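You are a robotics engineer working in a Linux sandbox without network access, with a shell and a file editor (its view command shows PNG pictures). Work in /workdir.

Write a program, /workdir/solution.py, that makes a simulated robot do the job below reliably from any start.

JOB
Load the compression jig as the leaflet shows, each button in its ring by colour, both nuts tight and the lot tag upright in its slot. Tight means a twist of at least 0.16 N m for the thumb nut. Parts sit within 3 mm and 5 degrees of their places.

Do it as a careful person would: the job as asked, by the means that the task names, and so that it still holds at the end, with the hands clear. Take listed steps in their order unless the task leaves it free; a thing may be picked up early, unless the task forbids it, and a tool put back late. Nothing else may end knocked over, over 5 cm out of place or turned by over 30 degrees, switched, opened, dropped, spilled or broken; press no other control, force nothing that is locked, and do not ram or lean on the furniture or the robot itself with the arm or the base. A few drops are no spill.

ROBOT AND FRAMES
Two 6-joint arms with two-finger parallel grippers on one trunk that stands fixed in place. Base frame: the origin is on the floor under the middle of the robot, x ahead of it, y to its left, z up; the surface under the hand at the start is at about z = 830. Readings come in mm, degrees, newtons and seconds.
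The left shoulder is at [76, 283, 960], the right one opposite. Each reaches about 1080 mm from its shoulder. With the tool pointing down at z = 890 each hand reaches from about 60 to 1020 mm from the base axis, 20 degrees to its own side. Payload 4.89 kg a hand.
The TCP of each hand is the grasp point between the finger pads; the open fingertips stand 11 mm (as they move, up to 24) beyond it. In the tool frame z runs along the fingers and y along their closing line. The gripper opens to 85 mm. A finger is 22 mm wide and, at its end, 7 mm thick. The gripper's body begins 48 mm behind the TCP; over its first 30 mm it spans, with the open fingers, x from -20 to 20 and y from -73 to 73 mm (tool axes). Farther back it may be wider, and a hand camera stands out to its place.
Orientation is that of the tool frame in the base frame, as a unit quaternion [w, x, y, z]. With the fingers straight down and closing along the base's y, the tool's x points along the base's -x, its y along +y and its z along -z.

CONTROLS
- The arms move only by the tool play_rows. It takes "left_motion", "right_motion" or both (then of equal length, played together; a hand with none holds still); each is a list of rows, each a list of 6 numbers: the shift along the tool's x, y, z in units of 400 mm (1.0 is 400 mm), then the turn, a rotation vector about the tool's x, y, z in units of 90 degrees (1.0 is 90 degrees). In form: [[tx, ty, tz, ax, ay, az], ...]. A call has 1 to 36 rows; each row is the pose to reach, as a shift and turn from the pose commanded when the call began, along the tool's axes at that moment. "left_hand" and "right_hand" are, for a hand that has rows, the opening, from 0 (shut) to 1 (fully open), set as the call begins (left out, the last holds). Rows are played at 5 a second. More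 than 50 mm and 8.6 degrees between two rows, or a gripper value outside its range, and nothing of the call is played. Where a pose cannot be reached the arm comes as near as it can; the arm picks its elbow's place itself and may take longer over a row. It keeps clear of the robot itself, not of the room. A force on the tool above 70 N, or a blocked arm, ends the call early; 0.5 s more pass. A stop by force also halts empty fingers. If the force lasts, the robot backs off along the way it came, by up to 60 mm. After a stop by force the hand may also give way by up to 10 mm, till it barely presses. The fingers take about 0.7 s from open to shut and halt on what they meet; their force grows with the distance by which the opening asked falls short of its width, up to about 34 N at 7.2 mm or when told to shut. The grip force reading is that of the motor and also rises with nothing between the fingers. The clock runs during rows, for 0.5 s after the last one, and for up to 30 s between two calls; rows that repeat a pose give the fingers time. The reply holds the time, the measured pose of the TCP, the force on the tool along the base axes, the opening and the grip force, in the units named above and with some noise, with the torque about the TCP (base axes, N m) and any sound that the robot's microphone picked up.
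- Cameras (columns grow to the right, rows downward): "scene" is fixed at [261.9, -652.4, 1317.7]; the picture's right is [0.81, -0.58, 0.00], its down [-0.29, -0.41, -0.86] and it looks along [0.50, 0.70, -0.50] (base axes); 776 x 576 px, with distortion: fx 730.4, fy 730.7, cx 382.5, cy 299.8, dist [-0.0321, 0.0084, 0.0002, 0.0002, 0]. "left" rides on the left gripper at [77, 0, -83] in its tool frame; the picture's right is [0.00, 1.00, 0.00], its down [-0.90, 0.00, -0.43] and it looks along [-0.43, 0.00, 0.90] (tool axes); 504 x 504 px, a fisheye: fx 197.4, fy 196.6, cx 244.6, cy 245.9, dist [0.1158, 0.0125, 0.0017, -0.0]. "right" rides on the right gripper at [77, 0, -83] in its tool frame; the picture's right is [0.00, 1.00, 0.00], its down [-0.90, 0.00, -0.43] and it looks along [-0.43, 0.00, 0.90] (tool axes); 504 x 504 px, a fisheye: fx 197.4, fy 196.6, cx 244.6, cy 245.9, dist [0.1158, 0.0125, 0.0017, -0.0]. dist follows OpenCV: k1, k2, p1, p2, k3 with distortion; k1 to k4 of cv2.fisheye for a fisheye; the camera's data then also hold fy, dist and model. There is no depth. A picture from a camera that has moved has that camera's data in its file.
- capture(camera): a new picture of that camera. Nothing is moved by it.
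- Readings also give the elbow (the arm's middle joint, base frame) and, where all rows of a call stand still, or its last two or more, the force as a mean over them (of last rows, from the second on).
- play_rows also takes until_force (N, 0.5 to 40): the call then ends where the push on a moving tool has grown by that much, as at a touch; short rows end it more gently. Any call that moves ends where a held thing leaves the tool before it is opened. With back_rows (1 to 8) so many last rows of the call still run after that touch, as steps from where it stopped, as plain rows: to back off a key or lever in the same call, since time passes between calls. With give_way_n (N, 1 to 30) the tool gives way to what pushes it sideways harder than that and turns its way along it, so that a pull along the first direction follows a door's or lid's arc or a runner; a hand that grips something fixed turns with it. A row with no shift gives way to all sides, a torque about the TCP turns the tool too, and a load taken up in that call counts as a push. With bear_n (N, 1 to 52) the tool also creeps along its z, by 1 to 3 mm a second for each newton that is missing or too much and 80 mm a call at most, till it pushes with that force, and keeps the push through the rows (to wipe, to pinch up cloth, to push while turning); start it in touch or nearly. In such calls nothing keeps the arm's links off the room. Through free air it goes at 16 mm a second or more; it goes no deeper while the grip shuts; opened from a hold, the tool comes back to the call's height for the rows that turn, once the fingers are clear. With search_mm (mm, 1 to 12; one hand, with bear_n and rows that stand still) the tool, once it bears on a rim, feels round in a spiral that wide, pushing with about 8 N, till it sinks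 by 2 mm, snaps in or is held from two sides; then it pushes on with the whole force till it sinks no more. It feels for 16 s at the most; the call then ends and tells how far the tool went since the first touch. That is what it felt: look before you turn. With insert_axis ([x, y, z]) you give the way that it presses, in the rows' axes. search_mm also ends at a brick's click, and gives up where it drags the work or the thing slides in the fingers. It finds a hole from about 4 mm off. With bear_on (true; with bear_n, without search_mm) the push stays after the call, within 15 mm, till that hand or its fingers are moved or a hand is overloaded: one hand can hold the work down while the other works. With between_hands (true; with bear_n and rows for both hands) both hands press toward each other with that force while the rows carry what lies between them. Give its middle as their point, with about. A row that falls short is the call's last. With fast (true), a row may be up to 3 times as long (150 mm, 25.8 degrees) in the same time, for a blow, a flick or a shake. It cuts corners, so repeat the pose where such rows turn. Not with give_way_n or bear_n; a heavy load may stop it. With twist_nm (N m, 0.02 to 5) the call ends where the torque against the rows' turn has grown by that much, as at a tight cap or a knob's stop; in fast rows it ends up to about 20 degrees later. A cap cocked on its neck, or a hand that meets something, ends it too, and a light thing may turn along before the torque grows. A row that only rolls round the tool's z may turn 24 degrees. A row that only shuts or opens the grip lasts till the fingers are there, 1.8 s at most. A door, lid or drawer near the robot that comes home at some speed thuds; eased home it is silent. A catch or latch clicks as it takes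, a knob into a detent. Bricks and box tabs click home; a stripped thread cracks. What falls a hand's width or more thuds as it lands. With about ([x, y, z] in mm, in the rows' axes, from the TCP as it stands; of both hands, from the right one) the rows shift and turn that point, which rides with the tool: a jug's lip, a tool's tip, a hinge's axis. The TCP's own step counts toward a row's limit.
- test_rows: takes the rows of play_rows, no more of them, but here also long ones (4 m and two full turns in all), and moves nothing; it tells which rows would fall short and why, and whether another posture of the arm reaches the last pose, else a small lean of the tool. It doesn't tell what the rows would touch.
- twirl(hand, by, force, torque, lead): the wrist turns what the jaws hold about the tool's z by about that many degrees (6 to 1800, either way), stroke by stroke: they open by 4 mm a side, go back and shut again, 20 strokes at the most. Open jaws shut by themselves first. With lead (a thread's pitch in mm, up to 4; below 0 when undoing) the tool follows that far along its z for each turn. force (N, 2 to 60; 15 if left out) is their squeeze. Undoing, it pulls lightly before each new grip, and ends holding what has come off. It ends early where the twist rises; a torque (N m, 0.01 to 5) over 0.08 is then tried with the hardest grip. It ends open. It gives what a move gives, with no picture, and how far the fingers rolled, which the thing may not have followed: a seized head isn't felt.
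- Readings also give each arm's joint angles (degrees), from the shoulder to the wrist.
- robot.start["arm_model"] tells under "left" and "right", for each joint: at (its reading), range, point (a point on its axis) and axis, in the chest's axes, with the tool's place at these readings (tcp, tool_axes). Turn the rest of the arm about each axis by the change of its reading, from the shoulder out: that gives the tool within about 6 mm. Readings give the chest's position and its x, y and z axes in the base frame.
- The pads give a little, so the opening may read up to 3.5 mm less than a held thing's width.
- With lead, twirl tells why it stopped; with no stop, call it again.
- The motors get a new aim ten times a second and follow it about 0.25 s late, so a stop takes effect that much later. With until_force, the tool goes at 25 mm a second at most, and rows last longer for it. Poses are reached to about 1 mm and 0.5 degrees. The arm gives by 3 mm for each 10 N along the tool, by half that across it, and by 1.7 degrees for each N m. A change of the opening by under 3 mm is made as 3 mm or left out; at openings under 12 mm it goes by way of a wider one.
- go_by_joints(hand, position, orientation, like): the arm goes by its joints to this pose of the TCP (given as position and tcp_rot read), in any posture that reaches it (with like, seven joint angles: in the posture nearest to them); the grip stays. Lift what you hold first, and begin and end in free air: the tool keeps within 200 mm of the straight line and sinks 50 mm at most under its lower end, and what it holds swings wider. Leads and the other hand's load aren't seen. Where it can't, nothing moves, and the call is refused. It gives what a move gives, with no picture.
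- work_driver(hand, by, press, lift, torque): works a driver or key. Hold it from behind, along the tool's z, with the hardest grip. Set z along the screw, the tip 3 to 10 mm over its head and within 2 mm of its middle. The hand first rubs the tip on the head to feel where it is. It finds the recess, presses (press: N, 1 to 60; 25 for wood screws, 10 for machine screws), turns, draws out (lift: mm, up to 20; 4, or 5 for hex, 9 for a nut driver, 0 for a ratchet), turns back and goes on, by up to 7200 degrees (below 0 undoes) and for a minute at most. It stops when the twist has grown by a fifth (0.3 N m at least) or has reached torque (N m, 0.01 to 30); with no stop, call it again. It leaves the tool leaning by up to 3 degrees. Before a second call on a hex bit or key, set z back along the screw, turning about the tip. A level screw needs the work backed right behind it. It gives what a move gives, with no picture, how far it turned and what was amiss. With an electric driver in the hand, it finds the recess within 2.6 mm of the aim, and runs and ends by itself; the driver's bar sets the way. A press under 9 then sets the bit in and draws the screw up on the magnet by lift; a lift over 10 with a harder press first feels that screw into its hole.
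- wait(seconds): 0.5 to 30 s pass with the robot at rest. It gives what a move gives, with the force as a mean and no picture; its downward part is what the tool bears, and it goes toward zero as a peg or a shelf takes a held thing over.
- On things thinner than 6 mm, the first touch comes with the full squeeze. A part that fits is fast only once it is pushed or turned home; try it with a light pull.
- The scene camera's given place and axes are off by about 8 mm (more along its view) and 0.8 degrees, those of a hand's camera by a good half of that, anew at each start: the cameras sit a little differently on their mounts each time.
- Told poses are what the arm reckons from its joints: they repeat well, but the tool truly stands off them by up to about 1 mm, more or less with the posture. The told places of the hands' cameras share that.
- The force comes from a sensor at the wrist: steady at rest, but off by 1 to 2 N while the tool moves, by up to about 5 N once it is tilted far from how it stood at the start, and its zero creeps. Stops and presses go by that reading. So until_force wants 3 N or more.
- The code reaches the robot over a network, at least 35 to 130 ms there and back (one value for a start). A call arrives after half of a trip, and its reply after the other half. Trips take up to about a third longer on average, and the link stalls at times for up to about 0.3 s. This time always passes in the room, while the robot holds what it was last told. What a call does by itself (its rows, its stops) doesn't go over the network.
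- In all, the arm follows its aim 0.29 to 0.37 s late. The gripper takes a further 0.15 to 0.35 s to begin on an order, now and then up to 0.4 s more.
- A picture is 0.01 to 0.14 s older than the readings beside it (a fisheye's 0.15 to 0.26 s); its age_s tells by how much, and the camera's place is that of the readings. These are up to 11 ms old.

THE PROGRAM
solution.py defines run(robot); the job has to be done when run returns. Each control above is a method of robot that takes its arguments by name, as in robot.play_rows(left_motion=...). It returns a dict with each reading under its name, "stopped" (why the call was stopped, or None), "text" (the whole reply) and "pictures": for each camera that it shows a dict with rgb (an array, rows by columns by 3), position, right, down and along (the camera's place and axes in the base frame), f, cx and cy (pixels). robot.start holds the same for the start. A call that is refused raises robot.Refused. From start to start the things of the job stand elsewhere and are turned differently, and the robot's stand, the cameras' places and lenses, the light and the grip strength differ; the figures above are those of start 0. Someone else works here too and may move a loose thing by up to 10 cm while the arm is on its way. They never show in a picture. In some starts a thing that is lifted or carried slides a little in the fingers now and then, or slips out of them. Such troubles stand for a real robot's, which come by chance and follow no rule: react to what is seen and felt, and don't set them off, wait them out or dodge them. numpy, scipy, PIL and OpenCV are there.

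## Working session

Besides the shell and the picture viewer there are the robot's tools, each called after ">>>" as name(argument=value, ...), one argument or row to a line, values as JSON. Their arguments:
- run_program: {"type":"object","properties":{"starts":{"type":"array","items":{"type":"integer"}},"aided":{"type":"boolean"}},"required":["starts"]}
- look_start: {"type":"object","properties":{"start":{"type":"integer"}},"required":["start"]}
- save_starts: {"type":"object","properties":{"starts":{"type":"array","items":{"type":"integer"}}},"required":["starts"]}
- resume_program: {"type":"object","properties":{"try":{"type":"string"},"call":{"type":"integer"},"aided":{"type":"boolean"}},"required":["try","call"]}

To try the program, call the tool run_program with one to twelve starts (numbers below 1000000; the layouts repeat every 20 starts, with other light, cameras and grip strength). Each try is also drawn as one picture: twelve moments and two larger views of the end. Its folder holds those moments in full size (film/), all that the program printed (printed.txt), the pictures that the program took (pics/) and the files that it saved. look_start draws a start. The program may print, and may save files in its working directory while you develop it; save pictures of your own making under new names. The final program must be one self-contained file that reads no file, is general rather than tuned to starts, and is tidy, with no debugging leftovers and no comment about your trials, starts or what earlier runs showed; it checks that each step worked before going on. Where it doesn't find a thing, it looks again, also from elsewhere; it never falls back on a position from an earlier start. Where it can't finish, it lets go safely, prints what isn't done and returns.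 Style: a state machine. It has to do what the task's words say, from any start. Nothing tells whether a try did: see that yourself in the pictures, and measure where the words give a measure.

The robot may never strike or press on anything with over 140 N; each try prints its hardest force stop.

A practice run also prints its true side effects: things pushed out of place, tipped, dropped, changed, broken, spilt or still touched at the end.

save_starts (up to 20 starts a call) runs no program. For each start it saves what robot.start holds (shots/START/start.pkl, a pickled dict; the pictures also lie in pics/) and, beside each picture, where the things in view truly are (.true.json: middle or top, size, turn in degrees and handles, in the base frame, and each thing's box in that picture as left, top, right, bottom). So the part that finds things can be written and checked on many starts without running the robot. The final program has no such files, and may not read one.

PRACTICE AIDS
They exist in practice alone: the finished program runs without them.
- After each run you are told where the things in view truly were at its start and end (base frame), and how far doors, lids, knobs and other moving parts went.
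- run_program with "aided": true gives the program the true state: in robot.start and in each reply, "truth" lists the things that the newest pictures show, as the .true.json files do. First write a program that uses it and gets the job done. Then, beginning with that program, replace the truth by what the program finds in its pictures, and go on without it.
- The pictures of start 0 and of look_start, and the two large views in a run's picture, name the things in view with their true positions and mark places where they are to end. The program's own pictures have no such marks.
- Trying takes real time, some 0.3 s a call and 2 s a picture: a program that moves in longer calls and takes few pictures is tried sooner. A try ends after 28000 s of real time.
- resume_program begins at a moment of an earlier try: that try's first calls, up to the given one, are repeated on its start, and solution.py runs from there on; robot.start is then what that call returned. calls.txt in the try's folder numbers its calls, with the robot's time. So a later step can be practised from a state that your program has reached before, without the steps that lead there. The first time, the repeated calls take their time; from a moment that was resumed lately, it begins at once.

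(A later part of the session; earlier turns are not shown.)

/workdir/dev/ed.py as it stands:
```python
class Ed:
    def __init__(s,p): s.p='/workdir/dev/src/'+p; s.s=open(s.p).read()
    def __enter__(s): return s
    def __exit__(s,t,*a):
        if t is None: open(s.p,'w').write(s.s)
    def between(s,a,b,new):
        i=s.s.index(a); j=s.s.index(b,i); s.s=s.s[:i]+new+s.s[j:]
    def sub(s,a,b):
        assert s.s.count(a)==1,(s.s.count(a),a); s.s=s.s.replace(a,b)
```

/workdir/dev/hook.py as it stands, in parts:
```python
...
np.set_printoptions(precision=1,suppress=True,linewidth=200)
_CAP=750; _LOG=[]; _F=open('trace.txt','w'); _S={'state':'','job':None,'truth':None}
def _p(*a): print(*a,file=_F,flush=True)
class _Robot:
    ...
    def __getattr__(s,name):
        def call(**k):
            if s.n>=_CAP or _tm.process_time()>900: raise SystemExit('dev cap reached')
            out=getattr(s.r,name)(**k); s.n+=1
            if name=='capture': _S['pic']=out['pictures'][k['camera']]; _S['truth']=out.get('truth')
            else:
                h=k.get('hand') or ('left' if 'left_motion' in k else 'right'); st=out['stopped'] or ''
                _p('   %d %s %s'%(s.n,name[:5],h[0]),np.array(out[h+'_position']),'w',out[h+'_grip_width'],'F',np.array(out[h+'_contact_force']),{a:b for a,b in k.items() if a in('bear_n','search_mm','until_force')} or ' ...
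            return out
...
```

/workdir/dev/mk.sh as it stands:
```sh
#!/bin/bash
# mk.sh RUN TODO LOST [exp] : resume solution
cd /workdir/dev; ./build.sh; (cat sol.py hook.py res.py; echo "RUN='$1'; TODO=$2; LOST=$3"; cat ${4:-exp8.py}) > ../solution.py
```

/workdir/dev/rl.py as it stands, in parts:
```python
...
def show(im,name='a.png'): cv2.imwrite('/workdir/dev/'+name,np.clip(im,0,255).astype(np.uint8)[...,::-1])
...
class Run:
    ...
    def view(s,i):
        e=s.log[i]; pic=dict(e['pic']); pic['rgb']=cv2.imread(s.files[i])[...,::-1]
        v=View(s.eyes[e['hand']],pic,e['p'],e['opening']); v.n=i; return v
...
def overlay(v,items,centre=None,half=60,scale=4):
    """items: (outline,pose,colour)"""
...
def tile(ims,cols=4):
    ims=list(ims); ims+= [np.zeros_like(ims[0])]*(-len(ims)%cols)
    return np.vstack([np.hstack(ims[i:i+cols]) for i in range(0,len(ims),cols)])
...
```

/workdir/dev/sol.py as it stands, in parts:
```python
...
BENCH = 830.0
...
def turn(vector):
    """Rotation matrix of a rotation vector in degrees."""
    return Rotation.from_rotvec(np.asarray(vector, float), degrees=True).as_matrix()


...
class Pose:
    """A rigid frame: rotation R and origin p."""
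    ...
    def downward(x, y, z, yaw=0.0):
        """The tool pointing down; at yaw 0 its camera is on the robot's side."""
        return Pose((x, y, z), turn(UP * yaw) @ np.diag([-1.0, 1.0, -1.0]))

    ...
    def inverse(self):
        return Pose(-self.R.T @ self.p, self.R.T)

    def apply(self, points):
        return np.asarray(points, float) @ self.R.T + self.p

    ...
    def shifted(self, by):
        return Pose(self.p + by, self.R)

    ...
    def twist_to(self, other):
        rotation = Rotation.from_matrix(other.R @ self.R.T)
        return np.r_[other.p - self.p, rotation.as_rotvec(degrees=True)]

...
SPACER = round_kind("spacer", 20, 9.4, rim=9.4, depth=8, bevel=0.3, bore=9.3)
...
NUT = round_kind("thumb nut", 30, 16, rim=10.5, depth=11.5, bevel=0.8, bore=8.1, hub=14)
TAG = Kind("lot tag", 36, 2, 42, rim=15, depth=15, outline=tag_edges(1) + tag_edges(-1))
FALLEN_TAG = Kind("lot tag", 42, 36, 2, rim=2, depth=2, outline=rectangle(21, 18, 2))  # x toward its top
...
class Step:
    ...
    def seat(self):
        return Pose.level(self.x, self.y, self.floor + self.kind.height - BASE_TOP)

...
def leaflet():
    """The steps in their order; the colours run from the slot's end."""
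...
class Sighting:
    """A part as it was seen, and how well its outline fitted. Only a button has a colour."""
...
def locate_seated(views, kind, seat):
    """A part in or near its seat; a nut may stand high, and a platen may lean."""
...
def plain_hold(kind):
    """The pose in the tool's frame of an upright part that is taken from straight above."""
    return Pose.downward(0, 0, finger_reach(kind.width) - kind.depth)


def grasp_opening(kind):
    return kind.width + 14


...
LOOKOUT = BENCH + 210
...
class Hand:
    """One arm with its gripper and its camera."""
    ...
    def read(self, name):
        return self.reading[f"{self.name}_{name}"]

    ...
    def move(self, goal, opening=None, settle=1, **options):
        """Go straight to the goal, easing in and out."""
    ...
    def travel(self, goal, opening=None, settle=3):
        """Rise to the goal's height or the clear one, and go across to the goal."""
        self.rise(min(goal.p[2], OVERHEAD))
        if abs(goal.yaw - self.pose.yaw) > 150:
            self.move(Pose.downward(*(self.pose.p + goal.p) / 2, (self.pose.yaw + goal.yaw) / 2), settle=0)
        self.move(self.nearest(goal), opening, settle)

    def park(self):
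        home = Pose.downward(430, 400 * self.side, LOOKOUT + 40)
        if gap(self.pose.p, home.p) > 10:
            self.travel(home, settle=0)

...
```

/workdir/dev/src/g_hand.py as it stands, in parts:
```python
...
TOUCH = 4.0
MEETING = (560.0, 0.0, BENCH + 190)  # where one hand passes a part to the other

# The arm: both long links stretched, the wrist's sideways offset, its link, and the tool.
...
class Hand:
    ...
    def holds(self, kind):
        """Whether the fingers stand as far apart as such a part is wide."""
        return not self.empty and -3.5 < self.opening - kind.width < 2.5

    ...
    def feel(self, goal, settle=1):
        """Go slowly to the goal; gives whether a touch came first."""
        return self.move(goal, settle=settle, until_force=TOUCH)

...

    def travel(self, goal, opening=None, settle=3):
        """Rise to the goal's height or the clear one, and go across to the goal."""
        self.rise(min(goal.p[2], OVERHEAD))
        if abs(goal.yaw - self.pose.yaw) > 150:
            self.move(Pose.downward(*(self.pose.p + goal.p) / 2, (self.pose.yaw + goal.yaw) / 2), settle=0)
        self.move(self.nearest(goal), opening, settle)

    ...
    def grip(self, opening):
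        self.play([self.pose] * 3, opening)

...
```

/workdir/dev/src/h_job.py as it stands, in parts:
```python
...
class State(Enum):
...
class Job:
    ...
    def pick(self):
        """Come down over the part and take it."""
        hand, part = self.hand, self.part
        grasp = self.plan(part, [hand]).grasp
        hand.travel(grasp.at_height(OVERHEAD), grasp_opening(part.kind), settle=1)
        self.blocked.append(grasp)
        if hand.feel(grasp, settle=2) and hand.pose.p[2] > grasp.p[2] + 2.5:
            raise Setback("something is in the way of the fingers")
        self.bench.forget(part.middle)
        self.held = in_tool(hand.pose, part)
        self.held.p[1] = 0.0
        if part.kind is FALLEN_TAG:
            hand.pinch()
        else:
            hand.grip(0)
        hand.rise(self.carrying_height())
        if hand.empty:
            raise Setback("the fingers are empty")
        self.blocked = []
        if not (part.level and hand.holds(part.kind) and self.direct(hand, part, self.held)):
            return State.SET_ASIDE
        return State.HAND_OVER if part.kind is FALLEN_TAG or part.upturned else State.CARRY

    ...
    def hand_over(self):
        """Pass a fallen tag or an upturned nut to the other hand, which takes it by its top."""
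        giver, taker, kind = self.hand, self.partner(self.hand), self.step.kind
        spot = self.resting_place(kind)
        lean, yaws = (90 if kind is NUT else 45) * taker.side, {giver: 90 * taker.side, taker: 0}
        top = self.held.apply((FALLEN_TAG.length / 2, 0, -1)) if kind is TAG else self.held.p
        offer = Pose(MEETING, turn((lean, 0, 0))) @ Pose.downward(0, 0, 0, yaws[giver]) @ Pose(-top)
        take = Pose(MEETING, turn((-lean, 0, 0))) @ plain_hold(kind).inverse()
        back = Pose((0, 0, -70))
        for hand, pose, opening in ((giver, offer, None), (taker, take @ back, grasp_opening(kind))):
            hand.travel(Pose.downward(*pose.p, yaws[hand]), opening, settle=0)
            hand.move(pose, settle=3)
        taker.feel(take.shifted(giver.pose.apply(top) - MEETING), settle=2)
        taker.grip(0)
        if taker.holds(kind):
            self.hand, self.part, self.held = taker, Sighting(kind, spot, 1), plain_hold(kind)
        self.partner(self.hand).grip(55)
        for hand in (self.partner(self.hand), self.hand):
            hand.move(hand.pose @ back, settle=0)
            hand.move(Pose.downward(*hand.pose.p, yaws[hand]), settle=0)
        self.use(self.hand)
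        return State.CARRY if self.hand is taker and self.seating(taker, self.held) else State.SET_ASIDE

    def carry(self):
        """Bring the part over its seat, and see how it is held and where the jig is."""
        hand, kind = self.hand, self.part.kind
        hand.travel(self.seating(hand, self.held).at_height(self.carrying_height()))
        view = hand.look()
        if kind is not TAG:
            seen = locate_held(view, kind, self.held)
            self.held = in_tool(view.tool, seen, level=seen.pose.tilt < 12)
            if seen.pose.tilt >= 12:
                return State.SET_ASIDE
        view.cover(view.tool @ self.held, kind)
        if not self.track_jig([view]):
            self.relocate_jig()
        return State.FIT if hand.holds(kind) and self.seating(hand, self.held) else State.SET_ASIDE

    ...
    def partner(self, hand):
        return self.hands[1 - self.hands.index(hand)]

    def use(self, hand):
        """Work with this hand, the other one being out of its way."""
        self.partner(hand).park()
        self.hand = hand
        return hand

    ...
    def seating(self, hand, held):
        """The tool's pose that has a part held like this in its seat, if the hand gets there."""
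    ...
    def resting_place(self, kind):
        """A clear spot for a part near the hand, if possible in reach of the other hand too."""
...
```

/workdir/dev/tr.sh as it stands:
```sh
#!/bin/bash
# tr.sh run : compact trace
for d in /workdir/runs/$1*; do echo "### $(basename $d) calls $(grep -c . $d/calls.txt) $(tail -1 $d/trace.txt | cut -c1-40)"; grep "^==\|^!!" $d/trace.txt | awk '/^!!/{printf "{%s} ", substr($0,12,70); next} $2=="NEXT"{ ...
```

```bash
cd /workdir; cut -c1-170 runs/036_start42/trace.txt | grep -v "^   [0-9]* play.*\] *$" | head -70; tail -22 runs/036_start42/trace.txt | cut -c1-150
```

```text
   1 wait r [ 430.8 -399.7 1080.3] w 40.9 F [-0.8 -0.1 -0.7]   
== NEXT [None] view 0 cpu 0
== FIND [lot tag at -62 mm, 0 mm over the base] view 0 cpu 0
== SEARCH [lot tag at -62 mm, 0 mm over the base] view 0 cpu 0
  jig [827.6 187.  848. ] 171.42
  stock lot tag  [ 920.1 -169.5  831.9] tilt 1 yaw 24.3 s 0.67
  stock spacer  [ 864.4 -117.5  840.1] tilt 90 yaw 74.7 s 0.22
== NEXT [lot tag at -62 mm, 0 mm over the base] view 5 cpu 26
== FIND [lot tag at -62 mm, 0 mm over the base] view 5 cpu 26
    identify_round -> None
== FIND [lot tag at -62 mm, 0 mm over the base] view 9 cpu 27
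    identify_tag -> lot tag  [ 920.3 -169.5  832.1] tilt 2 yaw 23.8 s 0.76
== PICK [lot tag at -62 mm, 0 mm over the base] view 11 cpu 27
   26 play_ r [ 920.6 -168.9  853.4] w 50.4 F [-1.  -0.6 -0.5] {'until_force': 4.0}  
   27 play_ r [ 920.7 -169.   850.8] w 50.4 F [-0.7  0.   3.4] {'bear_n': 3}  
   28 play_ r [ 920.7 -169.1  853. ] w 35.9 F [-0.1  0.2  3.3] {'bear_n': 3}  
  held [ 0.6  0.  20.3] tilt 2.6
== HAND_OVER [lot tag at -62 mm, 0 mm over the base] view 11 cpu 27
   31 play_ r [ 588.3  -41.7 1015.9] w 0.0 F [-0.6  0.1 -0.7]   stopped in row 11 (right hand): the held thing left the tool; the commanded pose is now the measured one
!! SETBACK stopped in row 11 (right hand): the held thing left the tool; the commanded pose is now the measured one
== RECOVER [lot tag at -62 mm, 0 mm over the base] view 11 cpu 28
== SEARCH [lot tag at -62 mm, 0 mm over the base] view 11 cpu 28
  jig [827.6 187.  848. ] 171.42
  stock lot tag  [ 555.6 -127.9  831.7] tilt 1 yaw 88.8 s 0.75
== NEXT [lot tag at -62 mm, 0 mm over the base] view 16 cpu 40
== FIND [lot tag at -62 mm, 0 mm over the base] view 16 cpu 40
    identify_tag -> lot tag  [ 555.8 -128.8  831. ] tilt 1 yaw 89.0 s 0.66
== PICK [lot tag at -62 mm, 0 mm over the base] view 18 cpu 40
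   48 play_ r [ 555.9 -128.6  853.6] w 50.4 F [-0.5  0.1  0.4] {'until_force': 4.0}  
   49 play_ r [ 556.2 -128.9  850.7] w 50.4 F [-1.2 -0.2  2.4] {'bear_n': 3}  
   50 play_ r [ 555.5 -128.9  853.2] w 35.9 F [-1.3 -0.5  4.4] {'bear_n': 3}  
  held [ 0.2  0.  21.6] tilt 1.1
== HAND_OVER [lot tag at -62 mm, 0 mm over the base] view 18 cpu 40
   57 play_ l [ 560.9    5.5 1025.9] w 16.0 F [ 0.8  0.3 -1.7] {'until_force': 4.0}  
== CARRY [lot tag at -62 mm, 0 mm over the base] view 18 cpu 41
    jig True 0.87 [827.6 187. ] 171.42 truth [([896.0, 224.0, 937.0], 0)]
  held [0.  0.  8.7] tilt 0.0
== FIT [lot tag at -62 mm, 0 mm over the base] view 19 cpu 41
   68 play_ l [895.5 223.5 898.9] w 2.5 F [0.5 1.2 0.4] {'until_force': 4.0}  TOUCH
== CHECK [lot tag at -62 mm, 0 mm over the base] view 19 cpu 41
    jig True 0.84 [828.  187.1] 171.31 truth []
    locate_seated -> lot tag  [894.9 223.9 884.5] tilt 0 yaw 171.3 s 0.74
== NEXT [lot tag at -62 mm, 0 mm over the base] view 21 cpu 41
== FINISH [lot tag at -62 mm, 0 mm over the base] view 21 cpu 41
END cpu 41
   61 play_ r [ 560.7  -80.3 1071.1] w 55.3 F [-0.6 -0.4 -0.5]   
   62 play_ l [ 561.4   54.8 1075.7] w 2.5 F [ 0.3 -0.4 -1.7]   
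   63 play_ l [ 561.2   54.6 1076.2] w 2.5 F [ 0.7  1.  -0.9]   
   64 play_ r [ 430.5 -400.4 1079.1] w 55.3 F [-0.2  0.9 -0.7]   
== CARRY [lot tag at -62 mm, 0 mm over the base] view 18 cpu 41
   65 play_ l [895.4 223.7 967. ] w 2.5 F [ 0.   1.2 -0.3]   
    jig True 0.87 [827.6 187. ] 171.42 truth [([896.0, 224.0, 937.0], 0)]
  held [0.  0.  8.7] tilt 0.0
== FIT [lot tag at -62 mm, 0 mm over the base] view 19 cpu 41
   67 play_ l [895.4 223.5 968.2] w 2.5 F [ 0.2  1.1 -0.8]   
   68 play_ l [895.5 223.5 898.9] w 2.5 F [0.5 1.2 0.4] {'until_force': 4.0}  TOUCH
   69 play_ l [896.4 223.7 898.6] w 12.7 F [ 0.5  1.2 -0.9]   
   70 play_ l [896.2 223.6 965.8] w 12.7 F [ 0.5  1.3 -1.1]   
== CHECK [lot tag at -62 mm, 0 mm over the base] view 19 cpu 41
   71 play_ l [894.9 223.2 966.1] w 85.1 F [ 0.2  1.5 -1.3]   
   73 play_ l [896.3 223.4 966.3] w 85.1 F [ 0.2  1.  -0.6]   
    jig True 0.84 [828.  187.1] 171.31 truth []
    locate_seated -> lot tag  [894.9 223.9 884.5] tilt 0 yaw 171.3 s 0.74
== NEXT [lot tag at -62 mm, 0 mm over the base] view 21 cpu 41
== FINISH [lot tag at -62 mm, 0 mm over the base] view 21 cpu 41
   75 play_ l [ 430.2  400.7 1081. ] w 85.1 F [ 0.5  1.  -1.2]   
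END cpu 41
```

View /workdir/runs/036_start42/film.png

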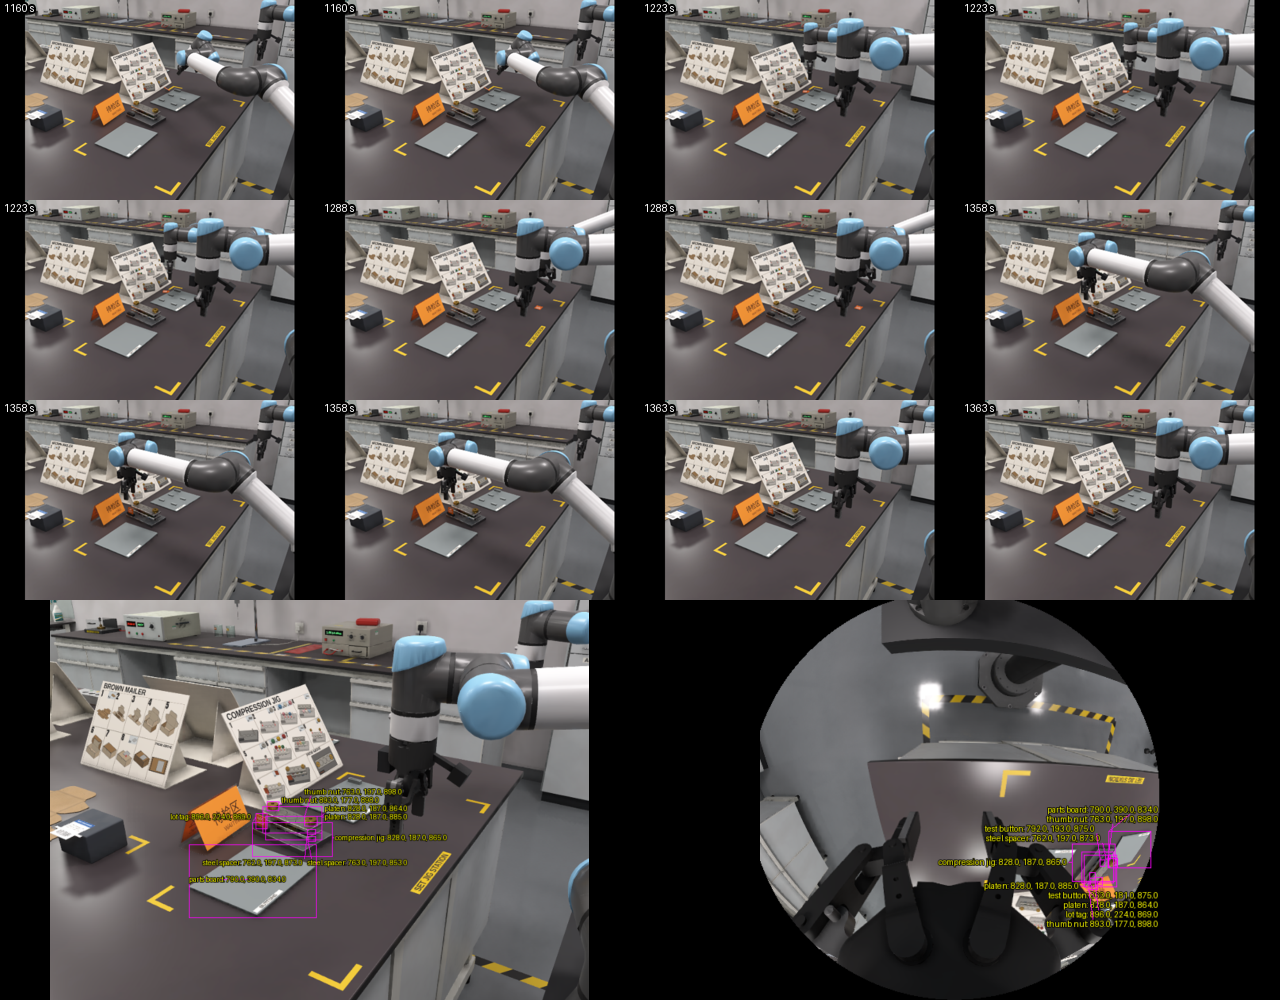

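```bash
cd /workdir/dev; python - <<'E'
from ed import Ed
with Ed('g_hand.py') as e:
    e.sub('''MEETING = (560.0, 0.0, BENCH + 190)  # where one hand passes a part to the other
''','')
with Ed('h_job.py') as e:
    e.s=e.s.replace('MEETING','meeting')
    e.sub('''        spot = self.resting_place(kind)
        lean, yaws''','''        spot = self.resting_place(kind)
        meeting = np.array([max(self.bench.front + 60, 520), 0, BENCH + 190])
        lean, yaws''')
E
sed -i 's/_CAP=750/_CAP=1100/; s/process_time()>900/process_time()>1500/' hook.py
./mk.sh 021_start43 "range(15)" "None"
```

```text
(no output)
```

>>> resume_program(
  try="035_start43",
  call=389,
  aided=true,
)

```text
start 43: the program ran to its end; ended at 2806 s after 737 calls; force stops 0; side effects: none; picture: runs/037_start43/film.png
truly, at the start (base frame, mm): compression jig middle [715.0, 61.0, 865.0], turned -13.0 degrees; steel spacer middle [570.0, 194.0, 835.0], turned 132.0 degrees; steel spacer middle [649.0, 217.0, 843.0], turned -133.0 degrees; test button middle [773.0, 329.0, 844.0], turned 163.0 degrees; test button middle [704.0, 317.0, 844.0], turned -100.0 degrees; test button middle [609.0, 390.0, 836.0], turned 112.0 degrees; platen middle [720.0, -151.0, 850.0], turned -92.0 degrees; steel spacer middle [574.0, 254.0, 835.0], turned 94.0 degrees; steel spacer middle [675.0, 435.0, 835.0], turned -18.0 degrees; test button middle [732.0, 197.0, 844.0], turned -176.0 degrees; test button middle [824.0, 184.0, 844.0], turned 31.0 degrees; test button middle [887.0, 363.0, 836.0], turned -179.0 degrees; platen middle [808.0, -154.0, 850.0], turned -92.0 degrees; lot tag middle [811.0, -279.0, 859.0], turned -2.0 degrees; thumb nut middle [556.0,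 -209.0, 838.0], turned -155.0 degrees; thumb nut middle [617.0, -293.0, 838.0], turned -84.0 degrees
truly, at the end (base frame, mm): compression jig middle [715.0, 61.0, 865.0], turned -13.0 degrees; steel spacer middle [651.0, 76.0, 853.0], turned 52.0 degrees; test button middle [680.0, 69.0, 854.0], turned 150.0 degrees; test button middle [715.0, 61.0, 854.0], turned -167.0 degrees; test button middle [751.0, 53.0, 854.0], turned 62.0 degrees; platen middle [714.0, 61.0, 885.0], turned 167.0 degrees; steel spacer middle [651.0, 76.0, 873.0], turned 58.0 degrees; test button middle [680.0, 69.0, 875.0], turned -39.0 degrees; test button middle [716.0, 60.0, 875.0], turned -12.0 degrees; test button middle [750.0, 53.0, 875.0], turned 158.0 degrees; platen middle [715.0, 62.0, 864.0], turned 167.0 degrees; lot tag middle [754.0, -288.0, 839.0], turned 1.0 degrees; thumb nut middle [651.0, 76.0, 898.0], turned 146.0 degrees; thumb nut middle [779.0, 47.0, 898.0], turned 78.0 degrees; parts board middle [755.0, -177.0, 840.0], turned -92.0 degrees; leaflet middle [1000.0, -167.0, 963.0], turned -97.0 degrees
lot tag at -62 mm, 0 mm over the base: the fingers are empty
lot tag at -62 mm, 0 mm over the base: the fingers are empty
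lot tag at -62 mm, 0 mm over the base: the fingers are empty
lot tag at -62 mm, 0 mm over the base: the fingers are empty
lot tag at -62 mm, 0 mm over the base: the fingers are empty
lot tag at -62 mm, 0 mm over the base: giving up at SEARCH
Not done: lot tag at -62 mm, 0 mm over the base
```

```bash
cd /workdir; dev/tr.sh 037 | head -3; grep -n "identify\|locate_seated" runs/037_start43/trace.txt | cut -c1-100 | head -64; awk '/PICK \[lot/{c++} c==1' runs/037_start43/trace.txt | head -22 | cut -c1-140
```

```text
### 037_start43 calls 1126 END cpu 425
| Fin Sea | Fin Pic Set Fin Pic Set Fin Pic Set Fin Pic Set Fin Pic Set Fin Pic Set ok | ok | ok | Fin Sea | Fin Pic Set ok | ok | ok | ok | ok | Fin Sea | Fin Pic Set Fin Sea | ok | ok | ok | ok | ok | Fin Pic Han Car Fit Tig Che | Fin Fin Sea | Fin Pic {the fingers are empty} Rec Sea | Fin Pic {the fingers are empty} Rec Sea | Fin Pic {the fingers are empty} Rec Sea | Fin Sea | Fin Fin Fin Pic {the fingers are empty} Rec Sea | Fin Pic {the fingers are empty} Rec Fin 
lot tag at -62 mm, 0 mm over the base: giving up at SEARCH
48:    identify_round -> button  [707.8 316.2 852.2] tilt 90 yaw 31.3 s 0.45
65:    identify_round -> button  [611.7 389.  844.5] tilt 90 yaw -4.9 s 0.49
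82:    identify_round -> spacer  [571.3 196.1 839.7] tilt 90 yaw 22.0 s 0.25
100:    identify_round -> button  [ 555.6 -208.9  844.4] tilt 90 yaw 10.9 s 0.28
118:    identify_round -> spacer  [651.4 217.1 848.1] tilt 90 yaw 143.8 s 0.25
135:    identify_round -> spacer  [676.  435.4 839.8] tilt 90 yaw 22.5 s 0.30
150:    identify_round -> spacer  [501.3 180.8 834.6] tilt 0 yaw -1.9 s 0.87
171:    locate_seated -> spacer  [651.1  76.2 852.5] tilt 0 yaw -12.6 s 0.21
176:    identify_round -> spacer  [473.8 126.8 834.6] tilt 0 yaw -0.0 s 0.86
197:    locate_seated -> spacer  [779.   46.6 852.7] tilt 0 yaw -12.6 s 0.25
202:    identify_round -> button pink [774.7 329.4 843.9] tilt 0 yaw 0.9 s 0.79
223:    locate_seated -> button  [680.   68.9 853.9] tilt 0 yaw -12.6 s 0.68
269:    identify_round -> spacer  [576.2 252.7 839.7] tilt 90 yaw 19.4 s 0.28
284:    identify_round -> button white [490.3 244.3 836.4] tilt 0 yaw 20.8 s 0.84
305:    locate_seated -> button  [679.6  69.  853.8] tilt 0 yaw -12.5 s 0.73
306:    locate_seated -> button  [714.5  61.5 854.1] tilt 0 yaw -12.5 s 0.74
311:    identify_round -> button blue [535.  108.8 836.5] tilt 0 yaw -0.0 s 0.81
332:    locate_seated -> button  [680.2  68.7 854. ] tilt 0 yaw -12.5 s 0.71
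333:    locate_seated -> button  [714.8  61.3 854.1] tilt 0 yaw -12.5 s 0.77
334:    locate_seated -> button  [750.5  53.4 854.1] tilt 0 yaw -12.5 s 0.69
361:    locate_seated -> platen  [715.2  61.9 864.7] tilt 0 yaw -12.5 s 0.41
367:    identify_round -> spacer  [516.3 181.4 834.6] tilt 0 yaw -1.2 s 0.89
388:    locate_seated -> spacer  [650.2  75.7 873.4] tilt 0 yaw -12.6 s 0.21
393:    identify_round -> spacer  [516.7 307.1 834.6] tilt 0 yaw -1.4 s 0.88
414:    locate_seated -> spacer  [779.1  47.3 872.9] tilt 0 yaw -12.6 s 0.21
452:    identify_round -> button  [721.6 200.  852.1] tilt 90 yaw 40.2 s 0.48
500:    identify_round -> button red [554.4 136.1 836.1] tilt 0 yaw -1.4 s 0.77
521:    locate_seated -> button  [679.2  69.1 874.3] tilt 0 yaw -12.5 s 0.69
526:    identify_round -> button yellow [825.2 184.2 844. ] tilt 0 yaw 2.0 s 0.83
547:    locate_seated -> button  [679.3  69.  874.4] tilt 0 yaw -12.6 s 0.70
548:    locate_seated -> button  [715.8  60.9 874.5] tilt 0 yaw -12.6 s 0.69
553:    identify_round -> button green [886.8 363.4 836.1] tilt 0 yaw -1.3 s 0.78
574:    locate_seated -> button  [679.5  68.9 874.5] tilt 0 yaw -12.6 s 0.69
575:    locate_seated -> button  [715.9  60.8 874.6] tilt 0 yaw -12.6 s 0.72
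576:    locate_seated -> button  [749.5  53.8 874.6] tilt 0 yaw -12.6 s 0.57
603:    locate_seated -> platen  [714.4  61.4 885.1] tilt 0 yaw -12.7 s 0.44
608:    identify_round -> thumb nut  [ 537.5 -143.9  840.9] tilt 0 yaw 3.2 s 0.80
638:    locate_seated -> thumb nut  [650.8  76.  900.5] tilt 0 yaw -12.6 s 0.61
643:    identify_round -> thumb nut  [ 614.4 -292.3  835.2] tilt 0 yaw 0.1 s 0.59
687:    locate_seated -> thumb nut  [779.3  47.2 900.2] tilt 0 yaw -12.6 s 0.57
693:    identify_tag -> None
712:    identify_tag -> lot tag  [ 753.7 -287.8  839.7] tilt 1 yaw -88.4 s 0.75
743:    identify_round -> button  [ 815.2 -369.3  844.5] tilt 90 yaw 93.0 s 0.31
772:    identify_tag -> lot tag  [ 754.3 -287.7  839. ] tilt 1 yaw -88.8 s 0.68
834:    identify_round -> None
840:    identify_round -> None
844:    identify_tag -> lot tag  [ 753.7 -287.5  839.7] tilt 2 yaw -89.3 s 0.76
875:    identify_tag -> lot tag  [ 755.4 -287.5  836.4] tilt 1 yaw -88.6 s 0.76
== PICK [lot tag at -62 mm, 0 mm over the base] view 183 cpu 330
   589 play_ r [ 751.6 -279.1  987.8] w 50.0 F [ 1.3 -0.3  1.9]   
   590 play_ r [ 751.5 -280.5  986. ] w 50.0 F [1.1 0.  1.9] {'until_force': 4.0}  
   591 play_ r [ 751.2 -280.4  984.8] w 50.0 F [ 1.4 -0.3  1.8] {'bear_n': 3}  
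   592 play_ r [ 751.5 -280.4  982.9] w 0.0 F [ 1.4 -0.2  2.2] {'bear_n': 3}  
   593 play_ r [ 750.3 -281.3  994.8] w 0.0 F [ 1.1 -0.5  1.5]   
!! SETBACK the fingers are empty
  held [ 11.1   0.  143.8] tilt 7.9
== RECOVER [lot tag at -62 mm, 0 mm over the base] view 183 cpu 330
   594 play_ r [ 750.3 -281.2  994.7] w 0.0 F [ 1.  -0.7  1.7]   
== SEARCH [lot tag at -62 mm, 0 mm over the base] view 183 cpu 330
   595 play_ r [ 690.8 -290.2 1009.8] w 85.1 F [ 1.3 -0.6  1.8]   
   597 play_ r [ 724.1 -291.2 1008.7] w 85.1 F [ 1.2 -0.7  2.4]   
   599 play_ r [ 725.5 -290.8 1008.4] w 85.1 F [ 1.3 -0.6  2.1]   
   601 play_ r [ 726.4 -290.4 1007.8] w 85.1 F [ 1.4 -0.7  1.7]   
   602 play_ r [ 728.  -290.4 1007. ] w 85.1 F [ 1.4 -0.4  2.5]   
   604 play_ r [ 711.8 -283.3 1008.7] w 85.1 F [ 1.4 -0.2  1.8]   
   605 play_ r [ 712.2 -284.4 1008.9] w 85.1 F [ 1.3 -0.2  2. ]   
  jig [715.   61.5 848. ] -12.64
  stock button  [ 554.  -143.   836.2] tilt 0 yaw 90.0 s 1.00
  stock spacer  [656.7  25.6 855.2] tilt 32 yaw 4.8 s 0.19
  stock spacer  [725.4 -79.2 838.7] tilt 47 yaw 1.9 s 0.33
```

```bash
cd /workdir; awk '/== HAND_OVER/{c++} c==1' runs/037_start43/trace.txt | head -16 | cut -c1-140; sed -n 688,712p runs/037_start43/trace.txt | cut -c1-110; ls runs/037_start43/film; sed -n '905,935p' runs/037_start43/calls.txt | tr '\n' ';'
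```

```text
== HAND_OVER [thumb nut at +66 mm, 41 mm over the base] view 171 cpu 314
   538 play_ r [ 613.9 -292.6  965.6] w 30.1 F [ 1.4 -0.3  0.2]   
   539 play_ r [ 616.3  -24.4 1021.4] w 30.1 F [ 1.4 -0.6  0.6]   
   540 play_ r [ 616.3  -24.4 1019.9] w 30.1 F [2.2 1.3 0. ]   
   541 play_ l [ 616.4   81.3 1020.1] w 44.5 F [ 0.   0.8 -0.2]   
   542 play_ l [ 615.4   82.1 1019.4] w 44.5 F [ 0.1  0.2 -0.9]   
   543 play_ l [ 616.1   11.2 1020.7] w 44.5 F [ 0.3  0.2 -1.8] {'until_force': 4.0}  
   544 play_ l [ 616.2   11.8 1019.9] w 30.1 F [ 1.5  0.5 -1.8]   
   545 play_ r [ 616.2  -24.8 1021.2] w 54.7 F [2.3 1.5 0.2]   
   546 play_ r [ 616.4  -94.4 1019.6] w 54.7 F [2.3 1.5 0.7]   
   547 play_ r [ 617.3  -95.8 1020.1] w 54.7 F [1.4 1.6 0.6]   
   548 play_ l [ 616.4   81.6 1020.8] w 30.1 F [ 0.   0.4 -1.4]   
   549 play_ l [ 616.6   81.5 1020.8] w 30.1 F [ 0.3  0.6 -0.9]   
   550 play_ r [ 615.4 -100.6 1020.9] w 54.7 F [1.5 1.7 0.3]   
== CARRY [thumb nut at +66 mm, 41 mm over the base] view 171 cpu 314
   551 play_ l [779.6  47.4 944.4] w 30.1 F [-0.2  0.8 -0.2]   
== NEXT [thumb nut at +66 mm, 41 mm over the base] view 174 cpu 315
== FIND [lot tag at -62 mm, 0 mm over the base] view 174 cpu 315
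   569 play_ l [ 429.8  400.  1079.5] w 85.1 F [0.1 0.5 0.2]   
   570 play_ r [ 618.1 -105.6 1020.3] w 84.8 F [1.5 1.2 0.9]   
   572 play_ r [ 621.  -110.4 1020.5] w 84.8 F [1.5 1.1 1.4]   
    identify_tag -> None
== FIND [lot tag at -62 mm, 0 mm over the base] view 176 cpu 315
== SEARCH [lot tag at -62 mm, 0 mm over the base] view 176 cpu 315
   574 play_ r [ 625.4 -120.8 1020.3] w 84.8 F [1.2 1.2 1.4]   
   576 play_ r [ 738.3 -241.  1013.8] w 84.8 F [1.3 0.1 1.3]   
   578 play_ r [ 747.5 -251.4 1011.6] w 84.8 F [1.  0.2 1.4]   
   580 play_ r [ 751.9 -255.2 1010.7] w 84.8 F [ 1.  -0.1  1.5]   
   581 play_ r [ 760.3 -260.9 1009.3] w 84.8 F [ 0.9 -0.3  1.5]   
   583 play_ r [ 753.6 -264.4 1009.8] w 84.8 F [ 0.9 -0.2  1.3]   
  jig [715.   61.5 848. ] -12.64
  stock button  [ 554.  -143.   836.2] tilt 0 yaw 90.0 s 1.00
  stock spacer  [656.7  25.6 855.2] tilt 32 yaw 4.8 s 0.19
  stock spacer  [725.4 -79.2 838.7] tilt 47 yaw 1.9 s 0.33
  stock spacer  [ 800.6 -110.   847.9] tilt 90 yaw 90.7 s 0.20
  stock lot tag  [ 754.3 -287.4  838.9] tilt 1 yaw -88.9 s 0.70
== NEXT [lot tag at -62 mm, 0 mm over the base] view 181 cpu 330
== FIND [lot tag at -62 mm, 0 mm over the base] view 181 cpu 330
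   585 play_ r [ 751.4 -273.1  994.7] w 84.8 F [ 1.7 -0.2  1.7]   
   587 play_ r [ 751.6 -277.   987.7] w 84.8 F [ 1.4 -0.5  2. ]   
    identify_tag -> lot tag  [ 753.7 -287.8  839.7] tilt 1 yaw -88.4 s 0.75
00_105s.png
01_157s.png
02_226s.png
03_323s.png
04_457s.png
05_635s.png
06_979s.png
07_1341s.png
08_1746s.png
09_2117s.png
10_2489s.png
11_2806s.png
905 2058.7 s play_rows;906 2060.2 s play_rows;907 2061.5 s play_rows;908 2063.8 s play_rows;909 2117.3 s twirl;910 2120.5 s play_rows;911 2175.2 s twirl;912 2176.3 s play_rows;913 2229.7 s twirl;914 2230.8 s play_rows;915 2233.0 s play_rows;916 2233.1 s capture;917 2237.4 s play_rows;918 2237.5 s capture;919 2241.5 s play_rows;920 2241.6 s capture;921 2246.8 s play_rows;922 2246.8 s capture;923 2252.1 s play_rows;924 2257.7 s play_rows;925 2259.7 s play_rows;926 2261.2 s play_rows;927 2262.4 s play_rows;928 2265.2 s play_rows;929 2269.9 s play_rows;930 2273.2 s play_rows;931 2278.0 s play_rows;932 2281.9 s play_rows;933 2284.8 s play_rows;934 2287.4 s play_rows;935 2288.7 s play_rows;
```

View /workdir/runs/037_start43/film.png

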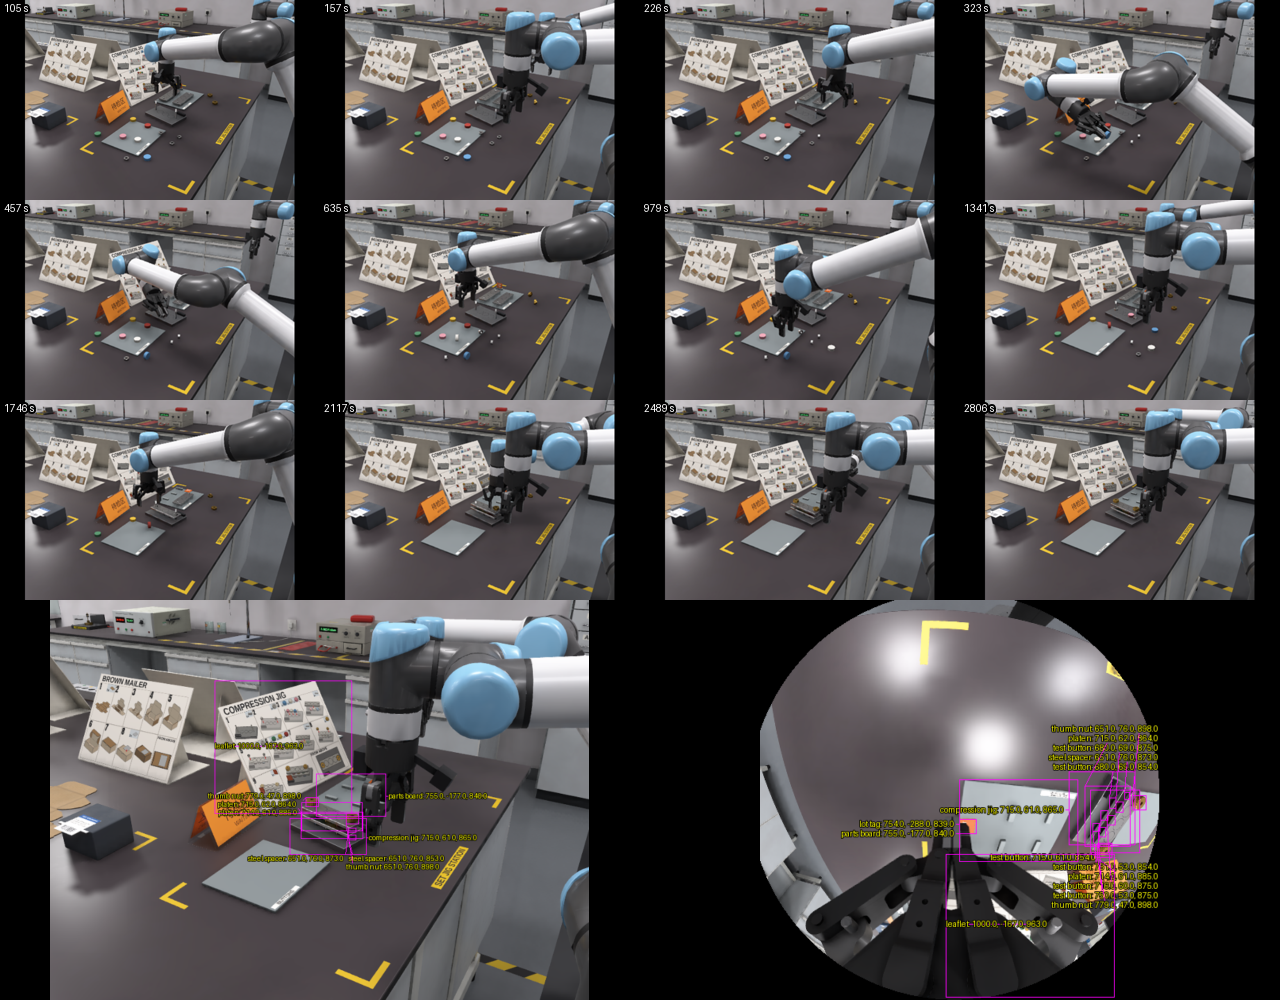

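```bash
cd /workdir/dev; cat > exp9.py <<'E'
def run(robot):
    np.set_printoptions(precision=0,suppress=True,linewidth=200)
    H=[Hand(robot,'left'),Hand(robot,'right')]
    print(robot.start['arm_model']['right']['range'])
    def rep(m,h,goal): print(m,h.name,h.pose.twist_to(goal),np.array(h.read('joint angles')),[l for l in h.reading['text'].split('\n') if 'short' in l or 'reach' in l][:1])
    for x,swing in ((616,0),(520,0),(616,20)):
      for giver,taker in (H[::-1],H)[:1 if swing else 2]:
        meeting=np.array([x,0,1020.]); kind=NUT; top=np.array([0,0,24.])
        lean, yaws = 90 * taker.side, {giver: 90 * taker.side, taker: 0}
        S=turn((swing*0,0,0))
        offer = Pose(meeting, turn((lean-swing*taker.side, 0, 0))) @ Pose.downward(0, 0, 0, yaws[giver]) @ Pose(-top)
        take = Pose(meeting, turn((-lean+swing*taker.side, 0, 0))) @ plain_hold(kind).inverse()
        back = Pose((0, 0, -70))
        print('---',x,swing,giver.name)
        for hand, pose in ((giver, offer), (taker, take @ back)):
            hand.travel(Pose.downward(*pose.p, yaws[hand]), 44, settle=0); hand.move(pose, settle=3); rep('in',hand,pose)
        taker.move(take)
        for hand in (giver,taker):
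            g=hand.pose@back; hand.move(g, settle=0); rep('back',hand,g)
            g=Pose.downward(*hand.pose.p, yaws[hand]); hand.move(g, settle=0); rep('up',hand,g)
        for hand in H:
            home=Pose.downward(430, 400 * hand.side, LOOKOUT + 40)
            hand.park()
            if np.abs(hand.pose.twist_to(home)).max()>3:
                rep('STUCK',hand,home)
                q=Rotation.from_matrix(home.R).as_quat()
                try:
                    hand.reading=robot.go_by_joints(hand=hand.name,position=list(home.p),orientation=[q[3],*q[:3]],like=robot.start[hand.name+'_joint angles']); rep('joints',hand,home)
                except robot.Refused as e: print(e); return
E
cat sol.py exp9.py > ../solution.py
```

```text
(no output)
```

>>> run_program(
  starts=[43],
  aided=true,
)

```text
start 43: the program ran to its end; ended at 178 s after 57 calls; force stops 0; side effects: none; picture: runs/038_start43/film.png
truly, at the start (base frame, mm): compression jig middle [715.0, 61.0, 865.0], turned -13.0 degrees; steel spacer middle [570.0, 194.0, 835.0], turned 132.0 degrees; steel spacer middle [649.0, 217.0, 843.0], turned -133.0 degrees; test button middle [773.0, 329.0, 844.0], turned 163.0 degrees; test button middle [704.0, 317.0, 844.0], turned -100.0 degrees; test button middle [609.0, 390.0, 836.0], turned 112.0 degrees; platen middle [720.0, -151.0, 850.0], turned -92.0 degrees; steel spacer middle [574.0, 254.0, 835.0], turned 94.0 degrees; steel spacer middle [675.0, 435.0, 835.0], turned -18.0 degrees; test button middle [732.0, 197.0, 844.0], turned -176.0 degrees; test button middle [824.0, 184.0, 844.0], turned 31.0 degrees; test button middle [887.0, 363.0, 836.0], turned -179.0 degrees; platen middle [808.0, -154.0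, 850.0], turned -92.0 degrees; lot tag middle [811.0, -279.0, 859.0], turned -2.0 degrees; thumb nut middle [556.0, -209.0, 838.0], turned -155.0 degrees; thumb nut middle [617.0, -293.0, 838.0], turned -84.0 degrees
truly, at the end (base frame, mm): compression jig middle [715.0, 61.0, 865.0], turned -13.0 degrees; steel spacer middle [570.0, 194.0, 835.0], turned 132.0 degrees; steel spacer middle [649.0, 217.0, 843.0], turned -133.0 degrees; test button middle [773.0, 329.0, 844.0], turned 163.0 degrees; test button middle [704.0, 317.0, 844.0], turned -100.0 degrees; test button middle [609.0, 390.0, 836.0], turned 112.0 degrees; platen middle [720.0, -151.0, 850.0], turned -92.0 degrees; steel spacer middle [574.0, 254.0, 835.0], turned 94.0 degrees; steel spacer middle [675.0, 435.0, 835.0], turned -18.0 degrees; test button middle [732.0, 197.0, 844.0], turned -176.0 degrees; test button middle [824.0, 184.0, 844.0], turned 31.0 degrees; test button middle [887.0, 363.0, 836.0], turned -179.0 degrees; platen middle [808.0, -154.0, 850.0], turned -92.0 degrees; lot tag middle [811.0, -279.0, 859.0], turned -2.0 degrees; thumb nut middle [556.0, -209.0, 838.0], turned -155.0 degrees; thumb nut middle [617.0, -293.0, 838.0], turned -84.0 degrees
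 row 1 (row 1: the arm can't take that pose from this posture; short by 6.0 mm and 0.0 degrees)"]
up left [ 0.  1.  0.  0.  0. -0.] [ 23.  25.   0.  78. 102.  90. -66.] []
back right [ 1.  1. -0.  0.  0. -0.] [ -4.  31.   0.  91.  30.   4. -92.] []
up right [-0. -1. -0. -0.  0.  0.] [ 19.  22.   0.  82. 104.  90.  19.] []
--- 520 0 right
in right [-0.  0. -0.  0.  0.  0.] [  2.  42.   0. 112. 239.   3.  -6.] []
in left [-0. -0. -0.  0.  0. -0.] [ -5.  19.   0. 108.  38.   5. -91.] []
back right [ -1. -51.   1.  -0.   0.   0.] [  0.  41.   0. 115. 234.   0. -13.] ["right hand out of reach, approached as far as the arm can: row 2 (row 2: the arm can't take that pose from this posture; short by 33.0 mm and 0.0 degrees)"]
up right [  0.   0.   0. -90.   1.  -0.] [  0.  41.   0. 115. 234.   0. -13.] ["right hand out of reach, approached as far as the arm can: row 2 (row 2: the arm can't take that pose from this posture; short by 0.0 mm and 3.0 degrees)"]
back left [ 0.  0. -0.  0.  0.  0.] [ -5.  20.   0. 108.  37.   5. -91.] []
up left [-0.  0.  1. -0. -0.  0.] [ 23.  11.   0.  96. 107.  90.  23.] []
--- 520 0 left
in left [ 0.  0.  0. -0.  0. -0.] [  2.  43.   0. 111. 241.   2.  -3.] []
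in right [-0. -0. -0. -0. -0. -0.] [ -5.  20.   0. 108.  38.   5. -89.] []
back left [-0. -0. -0.  0.  0. -0.] [ -6.  42.   0. 114. 244.  -6.  -2.] []
up left [-1. -2. -0. 84. -1.  1.] [ -6.  41.   0. 102. 272.  -9.  39.] ['left hand out of reach, approached as far as the arm can: row 4 (row 4: joint 4 at its end (1 is at the shoulder); short by 2.0 mm and 7.0 degrees)']
back right [ 0. -0.  0.  0.  0.  0.] [ -5.  19.   0. 109.  39.   5. -89.] []
up right [-0. -0.  0. -0.  0. -0.] [ 23.  11.   0.  96. 107.  90.  23.] []
STUCK left [-90. 300.  58.  65.  64.  72.] [ -7.  40.   0. 102. 273. -10.  41.] ['left hand out of reach, approached as far as the arm can: row 2 (row 2: joint 4 at its end (1 is at the shoulder); short by 3.0 mm and 2.0 degrees)']
joints left [-0. -0. -0.  0.  0. -0.] [-18. -20.   0. 116.  96.  90. -18.] []
--- 616 20 right
in right [-1. -1.  1. -0. -0.  0.] [  4.  24.   0. 107. 141.  20. -79.] []
in left [-0. -1.  0.  0.  0.  0.] [ -2.  18.   0. 107. 119.  20.  -6.] []
back right [ 1.  1. -0.  0.  0.  0.] [ -3.  17.   0. 107. 116.  20. -98.] []
up right [-0. -0. -0. -0. -0.  0.] [ 19.  20.   0.  79.  99.  90. -71.] []
back left [ 0. -0.  0.  0.  0. -0.] [ -2.  18.   0. 107. 120.  20.  -6.] []
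up left [-0.  1. -0.  0. -0.  0.] [20. 21.  0. 78. 99. 90. 20.] []
```

```bash
cd /workdir/dev; python - <<'E'
from ed import Ed
with Ed('g_hand.py') as e:
    e.sub('''    def travel(self, goal, opening=None, settle=3):
        """Rise to the goal's height or the clear one, and go across to the goal."""
''','''    def unwind(self):
        """Point the tool down again by the joints, since a level wrist may have flipped."""
        goal = Pose.downward(*self.pose.p + (0, 150 * self.side, 30))
        x, y, z, w = Rotation.from_matrix(goal.R).as_quat()
        self.reading = self.robot.go_by_joints(hand=self.name, position=list(goal.p), orientation=[w, x, y, z],
                                               like=list(self.robot.start[f"{self.name}_joint angles"]))

    def travel(self, goal, opening=None, settle=3):
        """Rise to the goal's height or the clear one, and go across to the goal."""
        if self.pose.tilt > 60:
            self.unwind()
''')
with Ed('h_job.py') as e:
    e.between('        lean, yaws = (90','    def carry(self)','''        lean = (90 if kind is NUT else 45) * taker.side
        top = self.held.apply((FALLEN_TAG.length / 2, 0, -1)) if kind is TAG else self.held.p
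        offer = Pose(meeting, turn((lean, 0, 0))) @ Pose.downward(0, 0, 0, 90 * taker.side) @ Pose(-top)
        take = Pose(meeting, turn((-lean, 0, 0))) @ plain_hold(kind).inverse()
        back = Pose((0, 0, -70))
        giver.travel(Pose.downward(*offer.p, 90 * taker.side), settle=0)
        giver.move(offer, settle=3)
        taker.travel(Pose.downward(*(take @ back).p), grasp_opening(kind), settle=0)
        taker.move(take @ back, settle=3)
        taker.feel(take.shifted(giver.pose.apply(top) - meeting), settle=2)
        taker.grip(0)
        if taker.holds(kind):
            self.hand, self.part, self.held = taker, Sighting(kind, spot, 1), plain_hold(kind)
        self.partner(self.hand).grip(55)
        for hand in (taker, giver):
            hand.move(hand.pose @ back, settle=0)
        self.use(self.hand)
        return State.CARRY if self.hand is taker and self.seating(taker, self.held) else State.SET_ASIDE

''')
    e.sub('''        if hand.feel(grasp, settle=2) and hand.pose.p[2] > grasp.p[2] + 2.5:
''','''        hand.feel(grasp, settle=2)
        if np.linalg.norm(hand.pose.p - grasp.p) > 2.8:
''')
E
./build.sh
cat > t14.py <<'E'
from rl import *
ST=leaflet(); r=Run('037'); ims=[]
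for st in (0,1,6,7):
    ii=[i for i,e in enumerate(r.log) if e['state']=='check' and e['step']==st]
    V=[r.view(i) for i in ii]; seat=r.jig@ST[st].seat; z=locate_seated(V,SPACER,seat)
    ims+=[overlay(v,o,seat.p,half=24,scale=5) for v in V for o in([],[(SPACER.outline,z.pose,(255,0,0))])]
show(tile(ims,4))
E
python t14.py
```

```text
(no output)
```

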